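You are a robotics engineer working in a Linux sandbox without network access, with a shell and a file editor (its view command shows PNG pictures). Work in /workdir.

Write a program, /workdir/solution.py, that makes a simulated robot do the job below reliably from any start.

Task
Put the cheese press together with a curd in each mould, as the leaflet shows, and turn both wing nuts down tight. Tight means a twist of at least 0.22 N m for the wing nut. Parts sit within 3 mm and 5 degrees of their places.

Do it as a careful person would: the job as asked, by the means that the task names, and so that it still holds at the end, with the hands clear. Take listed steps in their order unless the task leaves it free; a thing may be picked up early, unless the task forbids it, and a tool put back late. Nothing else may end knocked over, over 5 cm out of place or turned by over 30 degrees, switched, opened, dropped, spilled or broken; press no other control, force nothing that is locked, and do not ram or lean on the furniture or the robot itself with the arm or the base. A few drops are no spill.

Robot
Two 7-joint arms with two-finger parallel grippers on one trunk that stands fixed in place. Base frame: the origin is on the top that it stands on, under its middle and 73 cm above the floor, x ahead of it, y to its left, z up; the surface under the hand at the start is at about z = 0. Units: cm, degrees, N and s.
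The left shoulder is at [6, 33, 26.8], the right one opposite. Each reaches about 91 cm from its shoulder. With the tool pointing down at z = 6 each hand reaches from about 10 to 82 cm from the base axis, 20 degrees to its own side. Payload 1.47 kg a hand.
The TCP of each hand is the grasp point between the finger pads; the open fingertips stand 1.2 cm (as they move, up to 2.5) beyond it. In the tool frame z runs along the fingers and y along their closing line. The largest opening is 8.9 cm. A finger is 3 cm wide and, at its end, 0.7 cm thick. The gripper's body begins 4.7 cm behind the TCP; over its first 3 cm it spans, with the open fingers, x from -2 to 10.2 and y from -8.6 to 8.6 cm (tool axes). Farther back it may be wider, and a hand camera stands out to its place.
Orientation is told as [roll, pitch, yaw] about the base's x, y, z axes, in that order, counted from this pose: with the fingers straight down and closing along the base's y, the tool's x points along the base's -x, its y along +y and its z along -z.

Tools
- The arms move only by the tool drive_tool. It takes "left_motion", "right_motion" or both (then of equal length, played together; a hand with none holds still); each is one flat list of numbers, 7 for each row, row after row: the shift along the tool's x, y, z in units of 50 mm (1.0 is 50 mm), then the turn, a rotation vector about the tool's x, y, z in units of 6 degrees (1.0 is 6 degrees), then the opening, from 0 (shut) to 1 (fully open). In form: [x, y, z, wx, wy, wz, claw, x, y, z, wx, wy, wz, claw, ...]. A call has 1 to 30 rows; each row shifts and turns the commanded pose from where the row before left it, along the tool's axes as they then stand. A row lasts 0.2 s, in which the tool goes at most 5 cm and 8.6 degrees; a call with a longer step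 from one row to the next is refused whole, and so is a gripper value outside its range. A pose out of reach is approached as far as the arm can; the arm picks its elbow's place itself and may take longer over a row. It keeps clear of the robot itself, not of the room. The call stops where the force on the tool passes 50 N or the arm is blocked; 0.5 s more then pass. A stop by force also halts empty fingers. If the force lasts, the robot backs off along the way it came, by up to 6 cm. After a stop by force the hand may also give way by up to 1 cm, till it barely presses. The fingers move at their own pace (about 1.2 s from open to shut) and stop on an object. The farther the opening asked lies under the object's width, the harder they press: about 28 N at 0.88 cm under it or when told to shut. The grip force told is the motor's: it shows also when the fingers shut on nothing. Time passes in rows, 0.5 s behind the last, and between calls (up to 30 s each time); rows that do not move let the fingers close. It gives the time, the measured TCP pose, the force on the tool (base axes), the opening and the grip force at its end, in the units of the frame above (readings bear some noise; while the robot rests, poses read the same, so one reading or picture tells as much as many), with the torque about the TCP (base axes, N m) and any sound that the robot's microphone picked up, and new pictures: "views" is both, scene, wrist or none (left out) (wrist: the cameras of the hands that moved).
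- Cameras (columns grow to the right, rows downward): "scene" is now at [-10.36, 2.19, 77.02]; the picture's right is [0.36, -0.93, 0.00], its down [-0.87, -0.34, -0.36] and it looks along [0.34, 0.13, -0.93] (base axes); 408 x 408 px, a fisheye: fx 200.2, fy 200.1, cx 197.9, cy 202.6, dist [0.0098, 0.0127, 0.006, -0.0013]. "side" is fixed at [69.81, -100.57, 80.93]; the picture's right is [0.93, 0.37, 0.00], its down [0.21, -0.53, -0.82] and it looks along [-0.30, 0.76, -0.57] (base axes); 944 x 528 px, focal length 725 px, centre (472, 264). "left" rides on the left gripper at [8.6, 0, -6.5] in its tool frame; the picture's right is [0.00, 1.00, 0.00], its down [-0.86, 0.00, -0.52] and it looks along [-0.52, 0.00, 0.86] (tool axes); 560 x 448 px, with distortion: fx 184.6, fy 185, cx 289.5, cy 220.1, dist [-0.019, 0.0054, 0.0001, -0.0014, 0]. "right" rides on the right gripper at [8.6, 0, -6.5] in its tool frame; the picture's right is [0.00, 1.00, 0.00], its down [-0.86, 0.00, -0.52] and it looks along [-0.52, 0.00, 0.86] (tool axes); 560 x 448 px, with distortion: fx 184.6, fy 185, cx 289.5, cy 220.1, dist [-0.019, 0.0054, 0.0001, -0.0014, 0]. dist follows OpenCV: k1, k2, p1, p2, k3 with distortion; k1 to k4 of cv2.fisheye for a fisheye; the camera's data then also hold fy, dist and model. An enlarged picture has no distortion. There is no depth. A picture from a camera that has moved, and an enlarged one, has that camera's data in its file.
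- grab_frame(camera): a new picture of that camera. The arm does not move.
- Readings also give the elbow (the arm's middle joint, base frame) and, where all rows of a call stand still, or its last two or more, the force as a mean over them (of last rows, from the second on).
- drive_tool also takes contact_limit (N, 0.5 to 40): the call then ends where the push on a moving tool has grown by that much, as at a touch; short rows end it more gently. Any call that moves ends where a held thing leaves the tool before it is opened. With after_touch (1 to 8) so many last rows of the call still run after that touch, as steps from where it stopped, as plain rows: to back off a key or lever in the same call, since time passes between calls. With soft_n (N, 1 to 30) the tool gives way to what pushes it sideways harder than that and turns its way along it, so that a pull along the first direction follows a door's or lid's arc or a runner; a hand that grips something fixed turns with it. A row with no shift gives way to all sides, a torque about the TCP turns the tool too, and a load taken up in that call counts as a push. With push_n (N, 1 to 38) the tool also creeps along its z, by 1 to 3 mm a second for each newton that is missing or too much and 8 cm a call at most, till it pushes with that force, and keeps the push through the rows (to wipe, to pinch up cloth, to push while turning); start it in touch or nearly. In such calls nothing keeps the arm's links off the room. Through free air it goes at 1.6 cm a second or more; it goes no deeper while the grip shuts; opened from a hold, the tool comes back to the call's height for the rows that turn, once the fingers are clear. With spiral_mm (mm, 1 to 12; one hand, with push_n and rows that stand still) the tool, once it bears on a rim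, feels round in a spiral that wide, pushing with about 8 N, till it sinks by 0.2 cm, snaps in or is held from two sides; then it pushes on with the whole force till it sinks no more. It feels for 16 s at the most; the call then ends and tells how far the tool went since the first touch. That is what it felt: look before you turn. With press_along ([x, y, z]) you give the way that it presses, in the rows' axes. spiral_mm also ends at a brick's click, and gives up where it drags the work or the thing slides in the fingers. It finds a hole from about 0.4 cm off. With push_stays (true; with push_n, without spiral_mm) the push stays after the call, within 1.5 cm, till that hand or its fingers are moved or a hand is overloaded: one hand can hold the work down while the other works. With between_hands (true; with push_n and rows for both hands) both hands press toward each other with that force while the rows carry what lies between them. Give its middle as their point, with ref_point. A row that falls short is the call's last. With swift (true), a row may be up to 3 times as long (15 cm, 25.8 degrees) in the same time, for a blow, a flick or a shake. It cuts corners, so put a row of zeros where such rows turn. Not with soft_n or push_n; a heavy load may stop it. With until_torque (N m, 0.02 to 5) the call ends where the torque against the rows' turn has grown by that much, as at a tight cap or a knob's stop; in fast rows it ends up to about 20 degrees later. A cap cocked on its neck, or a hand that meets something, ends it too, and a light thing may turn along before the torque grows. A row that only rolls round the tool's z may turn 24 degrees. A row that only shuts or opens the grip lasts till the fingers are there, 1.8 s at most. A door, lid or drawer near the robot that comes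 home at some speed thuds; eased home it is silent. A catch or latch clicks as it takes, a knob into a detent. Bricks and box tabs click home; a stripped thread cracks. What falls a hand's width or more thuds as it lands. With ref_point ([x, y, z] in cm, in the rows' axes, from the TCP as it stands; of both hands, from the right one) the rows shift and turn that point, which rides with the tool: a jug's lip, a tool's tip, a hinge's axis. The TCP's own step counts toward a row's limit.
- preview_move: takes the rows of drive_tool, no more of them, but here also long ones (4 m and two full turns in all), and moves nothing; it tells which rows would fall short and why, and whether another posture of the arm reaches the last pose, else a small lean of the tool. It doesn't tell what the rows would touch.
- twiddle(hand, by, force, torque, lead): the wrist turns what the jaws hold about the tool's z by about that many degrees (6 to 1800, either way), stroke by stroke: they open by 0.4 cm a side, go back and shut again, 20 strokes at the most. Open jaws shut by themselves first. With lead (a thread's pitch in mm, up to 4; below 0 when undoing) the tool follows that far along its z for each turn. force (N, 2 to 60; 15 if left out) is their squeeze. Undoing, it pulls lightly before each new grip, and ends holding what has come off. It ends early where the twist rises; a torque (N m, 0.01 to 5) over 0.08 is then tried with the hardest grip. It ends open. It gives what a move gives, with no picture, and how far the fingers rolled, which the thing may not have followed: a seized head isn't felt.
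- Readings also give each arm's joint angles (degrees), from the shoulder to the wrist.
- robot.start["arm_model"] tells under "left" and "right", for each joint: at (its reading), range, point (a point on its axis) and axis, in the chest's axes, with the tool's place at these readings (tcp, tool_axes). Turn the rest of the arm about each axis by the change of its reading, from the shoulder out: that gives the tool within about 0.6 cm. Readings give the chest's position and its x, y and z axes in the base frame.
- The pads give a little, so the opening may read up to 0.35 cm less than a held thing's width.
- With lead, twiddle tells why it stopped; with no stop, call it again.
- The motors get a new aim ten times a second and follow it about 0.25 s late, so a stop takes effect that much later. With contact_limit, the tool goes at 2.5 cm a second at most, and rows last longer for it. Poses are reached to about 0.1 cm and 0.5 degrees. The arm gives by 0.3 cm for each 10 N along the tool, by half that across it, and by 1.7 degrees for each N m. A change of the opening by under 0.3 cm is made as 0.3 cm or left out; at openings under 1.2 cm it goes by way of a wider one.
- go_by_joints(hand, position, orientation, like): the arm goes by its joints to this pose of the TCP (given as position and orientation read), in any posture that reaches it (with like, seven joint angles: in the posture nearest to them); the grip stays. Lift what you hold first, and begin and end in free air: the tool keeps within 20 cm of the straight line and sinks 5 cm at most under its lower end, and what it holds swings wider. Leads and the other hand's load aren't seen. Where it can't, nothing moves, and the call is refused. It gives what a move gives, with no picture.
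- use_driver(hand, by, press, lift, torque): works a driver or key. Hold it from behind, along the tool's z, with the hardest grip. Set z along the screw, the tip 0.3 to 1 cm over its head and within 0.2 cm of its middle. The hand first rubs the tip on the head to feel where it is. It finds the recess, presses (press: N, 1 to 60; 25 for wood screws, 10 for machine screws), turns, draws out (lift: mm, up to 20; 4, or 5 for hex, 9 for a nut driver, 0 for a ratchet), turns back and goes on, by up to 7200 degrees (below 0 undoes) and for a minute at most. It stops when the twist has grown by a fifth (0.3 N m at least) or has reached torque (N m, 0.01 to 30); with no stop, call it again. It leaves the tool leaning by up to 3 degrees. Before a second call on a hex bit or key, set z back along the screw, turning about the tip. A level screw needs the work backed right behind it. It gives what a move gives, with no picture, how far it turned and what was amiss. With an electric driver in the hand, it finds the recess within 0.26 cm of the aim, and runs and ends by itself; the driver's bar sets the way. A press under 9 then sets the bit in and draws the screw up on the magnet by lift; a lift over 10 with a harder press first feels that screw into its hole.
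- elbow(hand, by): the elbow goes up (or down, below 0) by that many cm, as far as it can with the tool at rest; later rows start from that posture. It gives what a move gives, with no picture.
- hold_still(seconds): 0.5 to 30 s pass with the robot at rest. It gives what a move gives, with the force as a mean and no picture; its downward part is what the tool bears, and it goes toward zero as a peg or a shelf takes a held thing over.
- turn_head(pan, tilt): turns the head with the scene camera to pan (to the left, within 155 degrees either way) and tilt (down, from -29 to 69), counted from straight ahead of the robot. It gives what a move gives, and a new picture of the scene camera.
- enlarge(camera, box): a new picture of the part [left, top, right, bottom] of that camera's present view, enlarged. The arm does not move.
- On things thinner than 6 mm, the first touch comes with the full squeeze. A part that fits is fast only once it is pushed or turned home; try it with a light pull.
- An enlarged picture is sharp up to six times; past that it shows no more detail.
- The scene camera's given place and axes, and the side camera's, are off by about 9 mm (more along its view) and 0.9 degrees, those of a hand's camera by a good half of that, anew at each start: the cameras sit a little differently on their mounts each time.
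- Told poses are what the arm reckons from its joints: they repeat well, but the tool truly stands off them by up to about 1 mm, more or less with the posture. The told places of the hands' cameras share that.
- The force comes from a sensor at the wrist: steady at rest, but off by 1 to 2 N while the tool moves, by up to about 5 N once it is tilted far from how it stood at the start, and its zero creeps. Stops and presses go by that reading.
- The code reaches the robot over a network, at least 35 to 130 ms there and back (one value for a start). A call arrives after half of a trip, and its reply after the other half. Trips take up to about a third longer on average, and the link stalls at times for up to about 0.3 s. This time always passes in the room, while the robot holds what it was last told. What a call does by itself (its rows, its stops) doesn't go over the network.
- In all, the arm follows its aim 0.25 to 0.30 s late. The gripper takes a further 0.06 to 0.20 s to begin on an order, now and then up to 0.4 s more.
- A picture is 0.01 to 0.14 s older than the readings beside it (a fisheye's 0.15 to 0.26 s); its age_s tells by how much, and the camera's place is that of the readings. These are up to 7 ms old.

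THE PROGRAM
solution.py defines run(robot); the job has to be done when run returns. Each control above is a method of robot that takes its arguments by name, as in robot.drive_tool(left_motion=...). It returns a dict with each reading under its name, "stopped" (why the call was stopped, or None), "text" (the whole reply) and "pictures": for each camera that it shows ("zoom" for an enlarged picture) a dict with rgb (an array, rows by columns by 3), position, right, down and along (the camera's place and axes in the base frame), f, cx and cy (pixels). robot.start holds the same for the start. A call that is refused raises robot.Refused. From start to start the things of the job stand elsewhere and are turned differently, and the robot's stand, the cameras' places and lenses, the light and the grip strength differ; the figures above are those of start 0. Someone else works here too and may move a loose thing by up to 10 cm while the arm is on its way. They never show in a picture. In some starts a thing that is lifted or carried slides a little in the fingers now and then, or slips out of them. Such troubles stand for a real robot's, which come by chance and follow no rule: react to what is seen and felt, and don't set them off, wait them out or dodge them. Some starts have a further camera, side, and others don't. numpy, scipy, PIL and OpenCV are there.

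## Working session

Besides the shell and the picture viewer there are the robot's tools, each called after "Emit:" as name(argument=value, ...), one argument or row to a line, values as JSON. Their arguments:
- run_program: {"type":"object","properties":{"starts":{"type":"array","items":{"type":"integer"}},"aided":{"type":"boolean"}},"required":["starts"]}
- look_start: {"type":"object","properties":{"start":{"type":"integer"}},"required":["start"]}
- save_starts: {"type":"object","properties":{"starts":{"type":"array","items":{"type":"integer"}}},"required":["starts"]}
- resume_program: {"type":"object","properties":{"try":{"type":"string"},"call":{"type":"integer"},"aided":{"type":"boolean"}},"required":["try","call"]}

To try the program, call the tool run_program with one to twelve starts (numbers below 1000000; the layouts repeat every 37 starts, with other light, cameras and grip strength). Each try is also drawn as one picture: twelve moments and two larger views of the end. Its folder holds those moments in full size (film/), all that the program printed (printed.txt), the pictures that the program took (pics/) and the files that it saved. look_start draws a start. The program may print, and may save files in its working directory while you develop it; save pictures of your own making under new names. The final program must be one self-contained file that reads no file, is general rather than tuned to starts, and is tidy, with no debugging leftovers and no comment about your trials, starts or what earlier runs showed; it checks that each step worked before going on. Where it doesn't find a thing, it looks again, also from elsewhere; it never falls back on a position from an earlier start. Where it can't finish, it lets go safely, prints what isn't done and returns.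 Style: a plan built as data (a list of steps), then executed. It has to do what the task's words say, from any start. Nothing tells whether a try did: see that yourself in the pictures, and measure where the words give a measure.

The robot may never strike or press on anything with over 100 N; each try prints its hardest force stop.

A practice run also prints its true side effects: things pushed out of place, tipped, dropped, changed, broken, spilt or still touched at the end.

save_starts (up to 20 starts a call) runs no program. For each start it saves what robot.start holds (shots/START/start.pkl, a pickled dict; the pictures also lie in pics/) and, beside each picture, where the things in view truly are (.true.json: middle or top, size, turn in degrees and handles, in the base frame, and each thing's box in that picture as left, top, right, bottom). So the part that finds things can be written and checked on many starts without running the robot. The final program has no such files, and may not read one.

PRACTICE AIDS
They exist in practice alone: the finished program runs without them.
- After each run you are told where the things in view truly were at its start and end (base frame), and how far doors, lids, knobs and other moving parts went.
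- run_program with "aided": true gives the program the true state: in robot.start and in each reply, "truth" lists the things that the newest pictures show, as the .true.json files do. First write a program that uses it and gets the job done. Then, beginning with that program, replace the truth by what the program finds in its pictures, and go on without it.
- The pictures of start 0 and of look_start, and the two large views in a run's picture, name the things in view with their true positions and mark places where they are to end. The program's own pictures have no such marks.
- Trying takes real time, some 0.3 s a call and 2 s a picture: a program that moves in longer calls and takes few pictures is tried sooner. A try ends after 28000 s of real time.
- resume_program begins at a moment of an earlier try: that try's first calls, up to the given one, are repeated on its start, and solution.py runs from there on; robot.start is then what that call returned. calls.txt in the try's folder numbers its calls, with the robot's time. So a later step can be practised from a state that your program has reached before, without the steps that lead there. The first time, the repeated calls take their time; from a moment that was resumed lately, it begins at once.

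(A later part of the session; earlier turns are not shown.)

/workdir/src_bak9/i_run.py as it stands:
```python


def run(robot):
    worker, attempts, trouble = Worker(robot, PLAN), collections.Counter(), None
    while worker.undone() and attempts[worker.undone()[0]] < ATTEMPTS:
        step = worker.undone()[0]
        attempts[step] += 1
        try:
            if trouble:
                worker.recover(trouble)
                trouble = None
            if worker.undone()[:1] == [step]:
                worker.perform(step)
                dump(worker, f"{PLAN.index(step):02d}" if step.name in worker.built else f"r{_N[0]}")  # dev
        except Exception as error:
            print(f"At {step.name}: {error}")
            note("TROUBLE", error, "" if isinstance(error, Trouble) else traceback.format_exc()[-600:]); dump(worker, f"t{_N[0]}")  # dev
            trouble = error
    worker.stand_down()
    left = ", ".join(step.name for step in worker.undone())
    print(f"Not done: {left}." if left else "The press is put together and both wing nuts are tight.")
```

```bash
cd /workdir; cat src/g_work.py | head -520
```

```text
# ---------------------------------------------------------------- the work

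@dataclass(frozen=True)
class Survey:
    """Look over the table for the base and the parts."""
    name: str


@dataclass(frozen=True)
class Place:
    """Put a part on another one. x and z are its seat in that one's frame; it first meets something entry above."""
    name: str
    kind: Kind
    onto: str
    x: float
    z: float
    entry: float


@dataclass(frozen=True)
class RunDown:
    """Turn a wing nut down its rod until it is close above its washer."""
    name: str
    nut: str


@dataclass(frozen=True)
class Tighten:
    """Turn the wing nuts until each takes a twist (N m)."""
    name: str
    nuts: tuple
    twist: float


def levelled(frame, height):
    return pose((*frame[:2, 3], height), turn(Z * heading(frame[:3, 0])))


def sits(step, seat, frame):
    """Whether a part in this pose is down in its seat."""
    offset = np.abs(carry(inverse(seat), frame[:3, 3])[:2]).max()
    askew = 0 if step.kind.round or step.kind is NUT else abs(wrap(2 * heading(seat[:3, :3].T @ frame[:3, 0])) / 2)
    corners = step.kind.shape.corners
    height = (carry(frame, corners) - carry(seat, corners))[:, 2].max()
    return offset < min(0.9, 0.75 * step.entry) and height < min(0.55, 0.6 * step.entry) and max(lean(frame), askew) < 7


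class Worker:
    def __init__(self, robot, plan):
        self.link, self.plan = Link(robot), plan
        self.arms = [Arm(self.link, name) for name in ("left", "right")]
        self.bench = None
        self.built = {}         # the name of each step that is done, and its part
        self.held = None
        self.failed = []        # (arm, tool pose) of the grasps that the hand did not get to

    def undone(self):
        return [step for step in self.plan if step.name not in self.built]

    def perform(self, step):
        {Survey: self.get_bearings, Place: self.place, RunDown: self.run_down, Tighten: self.tighten}[type(step)](step)

    # ------------------------------------------------------------ getting about

    def travel(self, arm, end):
        """Goes up, across at the lowest height that clears everything, and down."""
        other = self.arms[arm is self.arms[0]]
        if end is not arm.rest:
            self.park(other)
        _, points, room = hand_model(round(arm.claw, 1))
        obstacles = [Thing(IDLE_HAND, pose(other.aim[:3, 3])), *self.bench.besides()]
        if self.held:
            shape = self.held.thing.kind.shape
            load = carry(self.held.hold, np.r_[shape.corners, shape.points])
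            points, room = np.r_[points, load], np.r_[room, np.full(len(load), 0.3)]
            obstacles.remove(self.held.thing)
        far = np.linalg.norm(end[:2, 3] - arm.aim[:2, 3]) > 12
        height = min(arm.aim[2, 3], end[2, 3])
        while height < 48:
            up, over = (raised(frame, max(0, height - frame[2, 3])) for frame in (arm.aim, end))
            swept = np.array([carry(frame, points) for frame in [up, *arm.between(up, over, 3, 10)]])
            if (not far or swept[..., 2].min() > 9) and self.bench.gap(swept, room, obstacles) > 1.5:
                if arm.reaches(up, over, end):
                    arm.move(up, over, end)
                    return
                height += 6
            height += 2
        raise Trouble(f"the {arm.name} hand has no free way")

    def park(self, arm):
        if np.linalg.norm(arm.aim[:3, 3] - arm.rest[:3, 3]) > 3:
            arm.claw = FULL_OPENING
            try:
                self.travel(arm, arm.rest)
            except Trouble:
                arm.untangle()
            if abs(arm.read("joint angles")[2]) > 35:
                arm.untangle()

    # ------------------------------------------------------------ looking

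    def look_round(self, arm, target, twists, distance=42):
        """Pictures of a place from several sides."""
        views, arm.claw = [], FULL_OPENING
        for number, twist in enumerate(twists):
            bearing = heading(target - arm.shoulder) + 180 + twist * arm.side
            for down in (52, 62, 72, 85)[2 * (number % 2):]:
                station = arm.viewpoint(target, bearing, down, distance)
                try:
                    if arm.may_reach(station):
                        self.travel(arm, station)
                        views.append(arm.picture(carry(station @ CAMERA, [(-0.76, -1, 1), (0.76, 0.18, 1)])))
                        break
                except Trouble:
                    continue
        return views

    def find_the_mat(self):
        for arm in self.arms:
            arm.move(raised(arm.aim, max(0, 34 - arm.aim[2, 3])))
        for arm in self.arms:
            arm.untangle()
        views = []
        for arm, x, y in [(arm, x, y) for x, y in ((35, 15), (25, 45), (45, 0)) for arm in self.arms]:
            station = arm.viewpoint(np.array([x, y * arm.side, 0]), 180, 85, 55, above=20)
            if arm.reaches(station):
                arm.move(station)
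                views.append(arm.picture(carry(station @ CAMERA, [(-1.5, -1.2, 1), (1.5, 0.2, 1)])))
                mat = find_mat(views)
                if mat is not None and arm is self.arms[0]:
                    return mat
                arm.move(arm.rest)
                if mat is not None:
                    return mat
        raise Trouble("the mat is not to be seen")

    def survey(self):
        """Looks over the whole table: each arm at its own end of the mat and at the middle."""
        views = []
        for arm in self.arms:
            middle = self.bench.mat.pose[:3, 3] + [-2, 0, 2]
            end = middle + self.bench.mat.pose[:3, 0] * 29 * arm.side
            views += self.look_round(arm, end, (-140, -70, 0, 70, 140)) + self.look_round(arm, middle, (140, 50, -50, -140))
        return views

    def get_bearings(self, step):
        """Finds the mat, the base and the parts, and learns how the cameras sit."""
        self.built = {}
        self.bench = bench = Bench(self.find_the_mat())
        bench.things = [Thing(Kind("unknown", Shape([slab(50, 25, 20)])), bench.mat.pose)]
        views = self.survey()
        bench.things = []
        own = {arm: [view for view in views if view.side == arm.side] for arm in self.arms}
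        for arm in self.arms:
            arm.correction = calibrate(own[arm])
            for view in own[arm]:
                view.correct(arm.correction)
        self.update(views, bench.mat.pose[:3, 3], (22, 22), (BASE,))
        if not bench.things:
            raise Trouble("the base is not to be seen")
        base = bench.things[0]
        # Seen from above, a camera's height on its mount stays in doubt. The base, flat on the mat, settles it.
        for arm in self.arms:
            seen = fit_edges(BASE.shape, base.pose, own[arm], play=(1, 1, 1, 0.05, 0.05, 2)).pose
            note("level", arm.name, seen[:3, 3], arm.correction[:3, 3])  # dev
            arm.correction = inverse(CAMERA) @ pose(Z * np.clip(seen[2, 3] - MAT_TOP, -0.6, 0.6)) @ CAMERA @ arm.correction
            for view in own[arm]:
                view.correct(arm.correction)
        base.pose = fit_edges(BASE.shape, pose((*base.pose[:2, 3], MAT_TOP), turn(Z * heading(base.pose[:3, 0]))), views,
                              play=(1, 1, 0.001, 0.001, 0.001, 2)).pose
        base.placed, self.built["base"] = True, base
        bench.mat.pose[:] = fit_edges(MAT.shape, bench.mat.pose, views, as_obstacles([base]),
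                                      play=(2, 2, 0.001, 0.001, 0.001, 2), reach=2).pose
        self.update(views, bench.mat.pose[:3, 3] - 4 * X, (30, 57))
        self.built[step.name] = base

    def update(self, views, middle, half, kinds=PARTS, top=10):
        """Checks the things in a region against new pictures, and searches it for the missing ones."""
        bench = self.bench
        if self.built and in_sight(views, self.built["base"].middle):
            base = self.built["base"]
            fit = examine(BASE, base.pose, views, bench.besides(base), play=(1, 1, 0.05, 0.01, 0.01, 5), reach=1.2)
            note("  base", differences(np.array([base.pose, fit.pose]))[0], fit.support, fit.count)  # dev
            if fit.support > 0.55 and fit.count > 150:
                self.follow_part(base, fit.pose)
        cover = max((thing.pose[2, 3] for thing in bench.things if thing.placed and thing.kind.long), default=0)
        for thing in [thing for thing in bench.things if not thing.placed or thing.pose[2, 3] > cover - 0.2]:
            if thing.kind is not BASE and (np.abs(thing.middle - middle)[:2] < half).all() and in_sight(views, thing.middle):
                fit = examine(thing.kind, thing.pose, views, bench.besides(thing), reach=0.4)
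                note("  recheck", thing.kind.name, thing.placed, fit.support, fit.colour, fit.count)  # dev
                if fit.count > 40 and (fit.close_trust < 0.3 if thing.placed else fit.trust < 0.45):
                    self.forget(thing)
                elif fit.trust > 0.5 and not thing.placed:
                    thing.pose = tidy(thing.kind, fit.pose, bench.mat)
        for step in self.open_seats():
            if bench.missing(step.kind):
                fit = examine(step.kind, self.seat(step), views, bench.besides(), play=(0.4, 0.4, 0.1, 1, 1, 3), reach=0.8)
                note("  seat", step.name, fit.support, fit.colour, fit.count)  # dev
                if fit.count > 30 and fit.close_trust > 0.62:
                    bench.things.append(Thing(step.kind, fit.pose))
        kinds = [kind for kind in kinds if bench.missing(kind)]
        if kinds and views:
            hull = Hull(views, [*(middle[:2] - half), 0.2], [*(middle[:2] + half), top],
                        {kind.colour for kind in kinds}, bench.besides())
            for kind in kinds:
                bench.things += detect(kind, bench.missing(kind), hull, views, bench.mat, bench.besides())
        for step in self.open_seats():
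            for thing in bench.loose(step.kind):
                if step.name not in self.built and sits(step, self.seat(step), thing.pose):
                    self.count_in(step, thing)
        note("things", [(t.kind.name, t.middle.round(1).tolist(), round(lean(t.pose))) for t in bench.things if not t.placed])  # dev

    def open_seats(self):
        """The steps whose places stand ready; a part that fell may have come to rest in one."""
        return [step for step in self.undone() if isinstance(step, Place) and step.onto in self.built]

    def count_in(self, step, thing):
        height = self.seat(step)[2, 3]
        thing.pose = levelled(thing.pose, min(height, thing.pose[2, 3]) if thing.kind is NUT else height)
        thing.placed, self.built[step.name] = True, thing

    def forget(self, thing):
        self.bench.things = [other for other in self.bench.things if other is not thing]
        self.built = {name: other for name, other in self.built.items() if other is not thing}

    def search(self, place, kind):
        """Looks for a thing that is not where it was: round that place, then all over, then where it may have rolled."""
        mat = self.bench.mat.pose
        self.look_over(place)
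        if self.bench.missing(kind):
            self.update(self.survey(), mat[:3, 3] - 4 * X, (38, 64), top=14)
        outskirts = [*carry(mat, [(x, y, 0) for x in (-52, 52) for y in (-14, 14)]), (8, 16, 0), (8, -16, 0)]
        for spot in sorted(outskirts, key=lambda spot: np.linalg.norm(place - spot)):
            if self.bench.missing(kind):
                self.look_over(spot)

    def look_over(self, place):
        target = np.array([*place[:2], 3])
        self.update(self.look_round(nearest(self.arms, target), target, (-130, -45, 45, 130)), target, (24, 24), top=24)

    def close_look(self, arm, *things, margin=1.5):
        """A picture of some (shape, pose) pairs."""
        corners = np.vstack([carry(frame, shape.corners) for shape, frame in things])
        return arm.picture(np.vstack([corners + margin * axis for axis in (X, Y, -X, -Y)]))

    def refit(self, thing, view, other_guesses, **options):
        fit = best_fit(thing.kind, [thing.pose, *other_guesses], view, self.bench.besides(thing), **options)
        note("refit", thing.kind.name, differences(np.array([thing.pose, fit.pose]))[0], fit.support, fit.colour, fit.count)  # dev
        SHOW(view, thing.kind, fit.pose, "placed" if thing.placed else "loose")  # dev
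        return fit

    def inspect(self, arm, thing):
        """Measures a loose thing from close by."""
        sway = 0.01 if lean(thing.pose) < 0.01 else 9
        view = self.close_look(arm, (thing.kind.shape, thing.pose))
        fit = self.refit(thing, view, slid(thing.kind, thing.pose), play=(0.5, 0.5, 0.05, sway, sway, 5))
        if fit.close_trust < 0.5:
            self.forget(thing)
            raise Lost(f"the {thing.kind.name} is no longer where it was", thing)
        thing.pose = tidy(thing.kind, fit.pose, self.bench.mat)

    # ------------------------------------------------------------ taking and putting

    def choose(self, things, goal):
        """The best grasp for any of these things that an arm can carry through, or None."""
        streams, refused = [grasps(self.bench, self.arms, thing, goal) for thing in things], []
        for grasp in heapq.merge(*streams, key=lambda grasp: grasp.cost):
            arm, take, put = grasp.arm, grasp.tool, goal.pose @ grasp.put @ inverse(grasp.hold)
            if (any(one is arm and alike(tool, take, 1.5, 25) for one, tool in self.failed)
                    or any(one is arm and alike(first, take, 1, 10) and alike(last, put, 1, 10) for one, first, last in refused)):
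                continue
            self.park(self.arms[arm is self.arms[0]])
            if arm.reaches(backed(take, STANDOFF), take, raised(take, 12), raised(put, goal.rise), put):
                note("grasp", arm.name, grasp.thing.kind.name, grasp.cost, arm.coordinates(take), arm.coordinates(put), grasp.hold[:3, 3], grasp.opening, grasp.drop)  # dev
                return grasp
            refused.append((arm, take, put))
            if len(refused) == 14:
                break
        return None

    def take(self, grasp):
        arm, thing, width, planned = grasp.arm, grasp.thing, grasp.pinch.width, grasp.tool
        arm.claw = FULL_OPENING
        self.failed.append((arm, planned))
        self.travel(arm, backed(planned, STANDOFF))
        self.failed.pop()
        self.inspect(arm, thing)
        tool = grasp.tool
        if not alike(tool, planned, 0.7, 30) or self.bench.hand_gap([raised(tool, 0.12)], grasp.opening, self.bench.besides(thing)) < -0.1:
            raise Trouble(f"the {thing.kind.name} has shifted")
        arm.claw = grasp.opening
        arm.move(backed(tool, STANDOFF - 2), backed(tool, 6), step=0.8)
        touched = arm.move(tool, step=0.5, contact_limit=7)
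        if touched and np.linalg.norm(arm.aim[:3, 3] - tool[:3, 3]) > 0.35:
            self.failed.append((arm, tool))
            arm.move(backed(arm.aim, STANDOFF), step=2)
            raise Lost(f"the fingers met something beside the {thing.kind.name}", thing)
        if grasp.pinch.scoops:
            self.feel_for_surface(grasp)
        arm.grip(width - grasp.pinch.squeeze)
        if thing.kind.squeezed:
            arm.settle()
        note("gripped", touched, arm.read("opening"), arm.read("finger_force"), arm.read("force"), arm.read("moment"))  # dev
        if not self.holding(grasp):
            self.failed.append((arm, tool))
            arm.grip(grasp.opening)
            arm.move(backed(arm.aim, STANDOFF), step=2)
            raise Lost(f"the fingers missed the {thing.kind.name}", thing)
        rolled = inverse(unrolling(thing.pose, grasp.pinch.askew))
        self.held, grasp.hold, grasp.put, grasp.origin = grasp, grasp.hold @ rolled, grasp.put @ rolled, arm.aim
        arm.move(raised(arm.aim, 1.5), step=0.6)
        if MAST.shape.distance(carry(raised(thing.pose, 8), thing.kind.shape.points)).min() < 1.5:
            arm.move(pose(3 * X) @ arm.aim, step=1)     # out from under the mast's head
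        arm.move(raised(arm.aim, 4), step=2)
        self.check_hold(self.close_look(arm, (thing.kind.shape, arm.pose @ grasp.hold)))

    def feel_for_surface(self, grasp):
        """Sets the open hand so that its fingertips, which reach out as they close, will end on the surface."""
        arm, tool = grasp.arm, grasp.tool
        reach = fingertip(grasp.pinch.width) - fingertip(grasp.opening)
        touched = arm.move(raised(tool, -reach - 0.5), step=0.1, contact_limit=2.5)
        note("surface", touched, (arm.pose - tool)[2, 3] + reach, arm.read("force"))  # dev
        arm.move(raised(arm.aim, reach) if touched else tool)
        grasp.hold = inverse(arm.aim) @ tool @ grasp.hold

    def holding(self, grasp):
        """Whether the fingers press on something of the right width."""
        opening, pinch = grasp.arm.read("opening"), grasp.pinch
        return max(0.12, pinch.width - 0.95) < opening < pinch.width + 0.5 and grasp.arm.read("finger_force") > 1

    def check_hold(self, view):
        """Measures how the part sits between the fingers now.

        A part that is held off its middle sags, but levels again as it lands: so its sag is not counted.
        """
        grasp = self.held
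        kind, tool = grasp.thing.kind, view.tool
        kind = replace(kind, shape=kind.squeezed or kind.shape)
        pinch = pose(carry(grasp.hold, grasp.pinch.middle))
        sag = 5 * np.sign(carry(grasp.hold, kind.shape.middle)[1] - pinch[1, 3]) * (abs(grasp.pinch.middle[1]) > 1)
        slips = [(0, 0), (0.4, 0), (0, 10), (0, -10), (0.9, 0), (0.4, 22), (0.4, -22), (0, 40), (0, -40)]
        guesses = [tool @ pose(Z * slide) @ pinch @ spin((droop, angle, 0)) @ inverse(pinch) @ grasp.hold
                   for slide, angle in slips for droop in sorted({0.6 * sag, 1.4 * sag})]
        fit = best_fit(kind, guesses + slid(kind, guesses[0]), view, self.bench.besides(grasp.thing), axes=tool[:3, :3],
                       pivot=grasp.pinch.middle, play=(0.2, 0.1, 0.08, 0.7 + abs(sag), 3, 1), reach=0.4)
        slip = inverse(tool @ pinch) @ fit.pose @ inverse(grasp.hold) @ pinch
        note("hold", differences(np.array([np.eye(4), slip]))[0], fit.support, fit.colour, fit.count, grasp.arm.read("opening"), grasp.arm.read("finger_force"))  # dev
        SHOW(view, kind, fit.pose, "held")  # dev
        if fit.close_trust < 0.45 or not self.holding(grasp):
            raise Trouble(f"the {kind.name} is not as it should be between the fingers")
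        grasp.thing.pose = fit.pose
        grasp.hold = pinch @ pose(slip[:3, 3], turn(turn_vector(slip[:3, :3]) * [not sag, 1, 1])) @ inverse(pinch) @ grasp.hold
        if np.linalg.norm(slip[:3, 3]) > 2:
            raise Trouble(f"the {kind.name} is held in the wrong place")

    def let_go(self, arm):
        """Opens the fingers and rises clear of the part."""
        grasp, self.held = self.held, None
        arm.grip(grasp.pinch.width + 2 * RELEASE_SLACK)
        finger_under_it = abs(arm.aim[2, 1]) > 0.15
        arm.move(backed(arm.aim, 3) if finger_under_it else raised(arm.aim, 3), step=1)
        arm.move(raised(arm.aim, 6), step=3)

    def lower(self, arm, end, entry, firm):
        """Goes straight down to a pose, slowly where the part enters and where it lands. Returns what is left."""
        height = arm.aim[2, 3] - end[2, 3]
        frames = [arm.aim]
        while height > -0.3 * firm + 1e-6:
            gentle = -0.5 < height - entry < 0.8 or height < 0.8
            height = max(height - (0.18 if gentle else 0.5), -0.3 * firm)
            frames.append(raised(end, height))
        touched = arm.follow(frames, contact_limit=3 if self.held.thing.kind.squeezed else 6)
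        left = arm.pose[2, 3] - end[2, 3]
        note("lower", touched, left, arm.read("force"), arm.read("moment"))  # dev
        return left

    def feel_in(self, arm):
        """Feels round in a spiral until the part sinks into its place."""
        self.link.call("drive_tool", **arm.rows([arm.aim] * 3, arm.claw), push_n=3, spiral_mm=4,
                       press_along=(-arm.aim[2, :3]).tolist())
        note("spiral", arm.pose[:3, 3] - arm.aim[:3, 3], self.link.reply["stopped"])  # dev
        arm.aim = arm.pose
        if not self.holding(self.held):
            raise Trouble(f"the {self.held.thing.kind.name} has slid out of the fingers")

    def seat(self, step):
        return self.built[step.onto].pose @ pose((step.x, 0, step.z))

    def measure_place(self, step, view, play):
        """Corrects the pose of what a part is to go onto, as this arm sees it from here."""
        parent = self.built[step.onto]
        nearby = [pose(shift) @ parent.pose for shift in circle(0.5, 0, count=6)[1:]]
        fit = self.refit(parent, view, nearby, play=(play, play, 0.04, 0.01, 0.01, 0.3), reach=0.4)
        if fit.count > 40 and fit.support < 0.35:
            raise Lost(f"the place for {step.name} is not as it should be", parent)
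        if fit.support > 0.55:
            self.follow_part(parent, fit.pose)

    def follow_part(self, part, seen):
        """Takes note that a part of the press is seen in a new pose; what stands on it has moved with it."""
        change, moved = levelled(seen, part.pose[2, 3]) @ inverse(part.pose), [part]
        for step in self.plan:
            if isinstance(step, Place) and step.name in self.built and self.built.get(step.onto) in moved:
                moved.append(self.built[step.name])
        for thing in moved:
            thing.pose = change @ thing.pose

    def sight(self, step, grasp):
        """Measures a part's place with the hand still empty, for the part will hide it."""
        arm, seat = grasp.arm, self.seat(step)
        arm.claw = FULL_OPENING
        with contextlib.suppress(Trouble):
            self.travel(arm, raised(seat @ grasp.put @ inverse(grasp.hold), step.entry + (12 if step.x == 0 else 4)))
            self.measure_place(step, self.close_look(arm, (step.kind.shape, raised(seat, step.entry - 2)), margin=3), 0.3)

    def line_up(self, step):
        """Brings the held part over its place, measuring both in one picture. Returns the tool's pose there."""
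        grasp = self.held
        arm, shape = grasp.arm, step.kind.shape

        def tool():
            return self.seat(step) @ grasp.put @ inverse(grasp.hold)

        self.travel(arm, raised(tool(), step.entry + HOVER))
        for _ in range(3):
            mouth = raised(self.seat(step), step.entry - 2)
            view = self.close_look(arm, (shape, arm.pose @ grasp.hold), (shape, mouth), margin=2.5)
            self.check_hold(view)
            self.measure_place(step, view, 0.15)
            hover = raised(tool(), step.entry + HOVER)
            if alike(hover, view.tool, 0.3, 2):
                break
            arm.move(hover, step=0.5)
        arm.move(raised(tool(), step.entry + 1.2), step=0.8)
        return tool()

    def insert(self, step):
        """Lowers the held part into its place, and feels for the way in where it catches on the rim."""
        grasp = self.held
        arm, entry, firm = grasp.arm, step.entry - grasp.drop, grasp.drop == 0
        enough = 0.9 if entry < 0.8 else 0.5 if firm else 1.0
        for _ in range(3):
            end = raised(self.line_up(step), grasp.drop)
            for attempt in range(4):
                left = self.lower(arm, raised(arm.aim, (end - arm.aim)[2, 3]) if attempt else end, entry, firm)
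                if left < enough:
                    return
                if left > entry - 0.6 or attempt == 2:
                    if step.kind.squeezed or attempt == 3:
                        break
                    self.feel_in(arm)
            arm.move(raised(arm.aim, max(0, entry + 2 - left)), step=1.5)
            if left < entry - 2:
                raise Lost(f"{step.name} has caught on something on its way down", self.built[step.onto])
        raise Trouble(f"{step.name} does not go into its place")

    def centre(self):
        """Slides a part that has play in its seat into line with the rods, for the stems have to meet the guide bar's holes."""
        arm, thing, base = self.held.arm, self.held.thing, self.built["base"]
        thing.pose = arm.pose @ self.held.hold
        view = self.close_look(arm, (BASE.shape, base.pose))
        fits = [self.refit(one, view, [], play=(0.3, 0.3, 0.1, 0.01, 0.01, 0.3), reach=0.4) for one in (base, thing)]
        miss = min((carry(fits[0].pose, np.outer(MOULDS, X)) - fits[1].pose[:3, 3]) * [1, 1, 0], key=np.linalg.norm)
        note("centre", miss)  # dev
        if min(fit.support for fit in fits) > 0.55 and 0.08 < np.linalg.norm(miss) < 0.7:
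            arm.move(raised(arm.aim, 0.15), pose(miss + 0.15 * Z) @ arm.aim, step=0.1, contact_limit=4)

    def shift(self, thing, goal):
        """Moves a thing to a goal on the mat, if a hand can."""
        grasp = self.choose([thing], goal)
        if grasp:
            self.take(grasp)
            self.put_down(goal.pose @ grasp.put)
            if abs(goal.pose[2, 0]) > 0.4:
                self.look_afresh(thing)
        return grasp is not None

    def nudge(self, thing, goal):
        """Pushes a thing a little way, if a hand can, and looks how it then lies."""
        ways = sorted(pushes(self.bench, self.arms, thing, goal), key=lambda way: way[0])
        for _, arm, start, end in ways[:8]:
            arm.claw = 0
            if arm.reaches(raised(start, STANDOFF), start, end):
                note("nudge", arm.name, thing.middle, start[:3, 3], end[:3, 3])  # dev
                self.travel(arm, raised(start, STANDOFF))
                arm.move(raised(start, 4), step=2)
                if not arm.move(start, step=0.5, contact_limit=5):
                    arm.move(end, step=0.3, contact_limit=6)
                    arm.move(pose(0.6 * unit((start - end)[:3, 3])) @ arm.aim, step=0.5)
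                arm.move(raised(arm.aim, STANDOFF), step=2)
                self.look_afresh(thing)
                return True
        return False

    def look_afresh(self, thing):
        self.forget(thing)
        self.search(thing.middle, thing.kind)

    def rearrange(self, things, goal):
        """Makes one of these things easier to take, for no hand can bring any to a goal as it is."""
        spots = [(thing, spot) for thing in things
                 for spot in self.bench.free_spots(thing, (goal.pose[:3, 3] + 3 * thing.middle) / 4)]
        stands = ((thing, standing(thing.kind, spot)) for thing, spot in spots
                  if not thing.kind.long or can_move(self.bench, self.arms, thing, goal, thing, spot))
        moves = itertools.chain(stands, waypoints(self.bench, self.arms, spots), clearings(self.bench, self.arms, things, goal))
        if any(self.shift(*move) for move in moves):
            return
        self.failed.clear()
        before = things[0]
        self.look_afresh(before)
        for thing in self.bench.loose(before.kind):
            unchanged = np.linalg.norm(thing.middle - before.middle) < 0.6 and abs(lean(thing.pose) - lean(before.pose)) < 15
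            if unchanged and not self.nudge(thing, goal):
                raise Trouble(f"no hand can take the {thing.kind.name}")

    def put_down(self, spot):
        """Lowers what is in the hand onto the mat, until it or a finger touches."""
        grasp = self.held
```

```bash
cd /workdir; sed -n 520,720p src/g_work.py; cat src/h_plan.py src/i_run.py
```

```text
        grasp = self.held
        arm, thing = grasp.arm, grasp.thing
        self.travel(arm, raised(spot @ inverse(grasp.hold), 4))
        with contextlib.suppress(Trouble):
            self.check_hold(self.close_look(arm, (thing.kind.shape, arm.pose @ grasp.hold)))
        end = spot @ inverse(grasp.hold)
        arm.move(raised(end, 3), step=1)
        with contextlib.suppress(Trouble):      # a small part may slide out of the fingers as it lands
            self.lower(arm, end, 0.6, True)
        thing.pose = spot if lean(spot) > 45 else levelled(spot, MAT_TOP)
        self.let_go(arm)

    def judge(self, thing, views):
        """The fit of a part in its seat, unless the pictures show it clearly better elsewhere."""
        others = self.bench.besides(thing)
        seated = examine(thing.kind, thing.pose, views, others, play=(0.25, 0.25, 0.03, 0.1, 0.1, 2), reach=0.4)
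        free = max((examine(thing.kind, raised(thing.pose, height), views, others, play=(0.4, 0.4, 0.4, 4, 4, 3))
                    for height in (0, 0.3)), key=lambda fit: fit.support)
        for fit in seated, free: note("judge", thing.kind.name, differences(np.array([thing.pose, fit.pose]))[0], fit.support, fit.colour, fit.count)  # dev
        SHOW(views[-1], thing.kind, seated.pose, "judged")  # dev
        return free if free.support > seated.support + 0.06 else seated

    def confirm(self, step, grasp):
        """Looks whether a part sits in its place, in doubt from two more sides, and if so counts the step as done."""
        arm, thing = grasp.arm, grasp.thing
        views = [self.close_look(arm, (step.kind.shape, thing.pose))]
        if self.built[step.onto].kind is MOULD:
            self.measure_place(step, views[0], 0.25)
        thing.pose = seat = self.seat(step) @ grasp.put
        fit = self.judge(thing, views)
        if fit.close_trust < 0.6 or not sits(step, seat, fit.pose):
            fit = self.judge(thing, views + self.look_round(arm, thing.middle, (-110, 110), 28))
        if fit.close_trust < 0.45:
            self.forget(thing)
            raise Lost(f"{step.name} is not to be seen in its place", thing)
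        thing.pose = fit.pose
        if not sits(step, seat, thing.pose):
            raise Trouble(f"{step.name} does not sit in its place")
        self.count_in(step, thing)

    def place(self, step):
        """Puts a part in its place, or, if no hand can as yet, prepares for that."""
        seat, things = self.seat(step), self.bench.loose(step.kind)
        if not things:
            raise Lost(f"no {step.kind.name} is to be seen", Thing(step.kind, seat))
        to_base = inverse(self.built["base"].pose)
        on_the_press = [thing for thing in things if (np.abs(carry(to_base, thing.middle)[:2]) < (16.5, 6.5)).all()]
        things = on_the_press or things
        goal = Goal(seat, step.entry + HOVER, step.kind.drop, 3 if step.kind is NUT else 62, final=True)
        grasp = self.choose(things, goal)
        if not grasp:
            self.rearrange(things, goal)
            return
        if step.onto == "base":
            self.sight(step, grasp)
        self.take(grasp)
        self.insert(step)
        if step.kind in (HOLDER, MOULD, PLUNGER):
            self.centre()
        grasp.thing.pose = self.seat(step) @ grasp.put
        self.let_go(grasp.arm)
        self.confirm(step, grasp)

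    # ------------------------------------------------------------ turning the nuts

    def at_hub(self, arm, nut, twist=None):
        """The tool pose at a nut's hub: with the wrist at some twist, or else so that the wings bear on the pads' edges."""
        height = MAT_TOP + NUT_SEAT + 0.55 + fingertip(HUB)
        place = arm.coordinates(pose((*nut.pose[:2, 3], height), DOWN))
        place[5] = (heading(nut.pose[:3, 0]) - WING_LAG - place[1] + 60) % 180 - 60 if twist is None else twist
        return arm.frame(place)

    def watch(self, arm, nut):
        """Measures how a nut stands on its rod, from two opposite sides so that the camera's errors cancel."""
        places = []
        for twist in (-90, 90):
            arm.roll(arm.twist - twist)
            view = self.close_look(arm, (NUT.shape, nut.pose))
            guesses = [pose(place, nut.pose[:3, :3]) for place in places]
            guesses += [nut.pose @ spin(Z * angle) for angle in (15, -15, 30, -30, 45, -45, 60, -60, 75, -75, 90)]
            best = self.refit(nut, view, guesses, play=(0.3, 0.3, 0.15, 0.01, 0.01, 15))
            if best.close_trust < 0.45:
                arm.move(raised(arm.aim, 6), step=2)
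                raise Lost("a wing nut is not to be seen on its rod", nut)
            places.append(best.pose[:3, 3])
            nut.pose = pose(nut.pose[:3, 3], turn(Z * heading(best.pose[:3, 0])))
        nut.pose[:3, 3] = np.mean(places, axis=0)

    def stroke(self, arm, nut, wanted):
        """Turns a nut by up to half a turn, or until it takes the wanted twist. Returns the angle and that twist."""
        arm.move(self.at_hub(arm, nut), step=1)
        unloaded, start, felt = arm.read("moment")[2], arm.twist, 0.0
        arm.grip(0)
        log = [arm.twist, arm.read("opening"), arm.read("force")]  # dev
        try:
            if abs(arm.read("opening") - HUB) < 0.5:
                arm.move(raised(arm.aim, -0.1))
                resists = arm.roll(arm.twist + 90, 20, until_torque=0.12)
                while resists and felt < wanted and arm.twist > -90:
                    arm.roll(6)
                    felt = arm.read("moment")[2] - unloaded
                    log.append(f"{arm.twist:.0f}:{felt:.2f}")  # dev
                nut.pose = nut.pose @ spin(Z * (arm.twist - start))
            note("stroke", self.built["wing nut 2"] is nut, *log, arm.read("moment")[2])  # dev
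        finally:
            arm.grip(ROUND_THE_WINGS)
        return start - arm.twist, felt

    def screw(self, nut, angle, wanted):
        """Turns a nut down by about an angle, or until it takes the wanted twist. Returns the twist that it took."""
        arm = nearest(self.arms, nut.middle)
        arm.claw = ROUND_THE_WINGS
        self.travel(arm, raised(self.at_hub(arm, nut, -90), 3))
        self.watch(arm, nut)
        for _ in range(3 + angle // 150):
            turned, felt = self.stroke(arm, nut, wanted)
            self.watch(arm, nut)
            angle -= turned
            if angle < 90 or felt >= wanted:
                break
        arm.move(raised(arm.aim, 6), step=2)
        return felt

    def run_down(self, step):
        """Brings a nut close above its washer."""
        nut = self.built[step.nut]
        self.screw(nut, round((nut.pose[2, 3] - MAT_TOP - NUT_SEAT - 0.2) / LEAD * 360), 0.15)
        if nut.pose[2, 3] > MAT_TOP + NUT_SEAT + 0.55:
            raise Trouble(f"{step.nut} does not run down its rod")
        self.built[step.name] = nut

    def tighten(self, step):
        """Gives the nuts half a turn each in turn, so that the bar stays level, until both take the twist."""
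        nuts = [self.built[name] for name in step.nuts]
        for _ in range(8):
            felt = [self.screw(nut, 180, step.twist) for nut in nuts]
            if min(felt) >= step.twist:
                break
        else:
            raise Trouble("the wing nuts do not get tight")
        if max(nut.pose[2, 3] for nut in nuts) > MAT_TOP + NUT_SEAT + 0.5:
            raise Trouble("a wing nut binds before it is down on its washer")
        print("The wing nuts took {:.2f} and {:.2f} N m.".format(*felt))
        self.built[step.name] = nuts[0]

    # ------------------------------------------------------------ recovering

    def unload(self):
        """Sets what is in the hand down on a free spot."""
        grasp = self.held
        arm, thing = grasp.arm, grasp.thing
        for spot in self.bench.free_spots(thing, arm.aim[:3, 3]):
            ways = ways_to_put(self.bench, [arm], thing, grasp.pinch, inverse(grasp.hold), Goal(spot, drop=0.9))[arm]
            for _, put, _ in sorted(ways, key=lambda way: way[0])[:2]:
                with contextlib.suppress(Trouble):
                    return self.put_down(spot @ put)
                if not (self.held and self.holding(grasp)):
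                    return
        self.travel(arm, raised(grasp.origin, 5))
        self.set_down()

    def set_down(self):
        """Lowers what is in the hand until it meets something, and lets it go there."""
        arm, thing = self.held.arm, self.held.thing
        arm.move(raised(arm.aim, -arm.aim[2, 3]), step=0.5, contact_limit=5)
        thing.pose = arm.pose @ self.held.hold
        self.let_go(arm)

    def recover(self, trouble):
        """Empties the hand, and looks again where things may have changed."""
        self.link.call("hold_still", seconds=1.0)
        grasp = self.held
        if grasp and self.holding(grasp):
            self.unload()
        if self.held:
            grasp.thing.pose, self.held = grasp.arm.pose @ grasp.hold, None
            self.forget(grasp.thing)
            trouble = Lost(f"the {grasp.thing.kind.name} has fallen", grasp.thing)
            with contextlib.suppress(Trouble):
                grasp.arm.move(raised(grasp.arm.aim, 6), step=2)
        if isinstance(trouble, Lost):
            self.search(trouble.place, trouble.kind)

    def stand_down(self):
        """Lets go of anything that is still held, and takes both hands away."""
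        for release in (self.unload, self.set_down):
            with contextlib.suppress(Trouble):
                if self.held and self.holding(self.held):
                    release()
        self.held = None
        for arm in self.arms if self.bench else ():
            with contextlib.suppress(Trouble):
                self.park(arm)


# ---------------------------------------------------------------- the plan

TIGHT = 0.75    # N m: well over the 0.22 asked for, as a nut loses some twist while the other is turned
ATTEMPTS = 15   # at each step
SETBACKS = 20   # in all


def on_rods(name, kind, x, z):
    return Place(name, kind, "base", x, z, ROD_TOP - z)


PLAN = [Survey("finding the parts"),
        Place("the pan", PAN, "base", 0, RECESS_FLOOR, BASE_TOP - RECESS_FLOOR),
        Place("the mould holder", HOLDER, "the pan", 0, FLOOR, 2 - FLOOR),
        *(Place(f"mould {n}", MOULD, "the mould holder", x, 0, 1.0) for n, x in enumerate(MOULDS, 1)),
        *(Place(f"curd {n}", CURD, f"mould {n}", 0, FLOOR, 6.5 - FLOOR) for n in (1, 2, 3)),
        *(Place(f"plunger {n}", PLUNGER, f"mould {n}", 0, FLOOR + 4.2, 2.3 - FLOOR) for n in (1, 2, 3)),
        *(on_rods(f"spacer {n}", SPACER, x, BASE_TOP) for n, x in enumerate(RODS, 1)),
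        on_rods("the guide bar", GUIDE_BAR, 0, BASE_TOP + 8),
        on_rods("the press bar", PRESS_BAR, 0, STEMS_TOP),
        *(on_rods(f"washer {n}", WASHER, x, STEMS_TOP + 1.8) for n, x in enumerate(RODS, 1)),
        *(on_rods(f"wing nut {n}", NUT, x, ROD_TOP - PLAIN_TIP) for n, x in enumerate(RODS, 1)),
        *(RunDown(f"running down wing nut {n}", f"wing nut {n}") for n in (2, 1)),
        Tighten("tightening the wing nuts", ("wing nut 1", "wing nut 2"), TIGHT)]


def run(robot):
    worker, attempts, setbacks, trouble = Worker(robot, PLAN), collections.Counter(), 0, None
    while worker.undone() and attempts[worker.undone()[0]] < ATTEMPTS and setbacks < SETBACKS:
        step = worker.undone()[0]
        attempts[step] += 1
        try:
            if trouble:
                worker.recover(trouble)
                trouble = None
            if worker.undone()[:1] == [step]:
                worker.perform(step)
                dump(worker, f"{PLAN.index(step):02d}" if step.name in worker.built else f"r{_N[0]}")  # dev
        except Exception as error:
            print(f"At {step.name}: {error}")
            note("TROUBLE", error, "" if isinstance(error, Trouble) else traceback.format_exc()[-600:]); dump(worker, f"t{_N[0]}")  # dev
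            setbacks, trouble = setbacks + 1, error
    worker.stand_down()
    left = ", ".join(step.name for step in worker.undone())
    print(f"Not done: {left}." if left else "The press is put together and both wing nuts are tight.")
```

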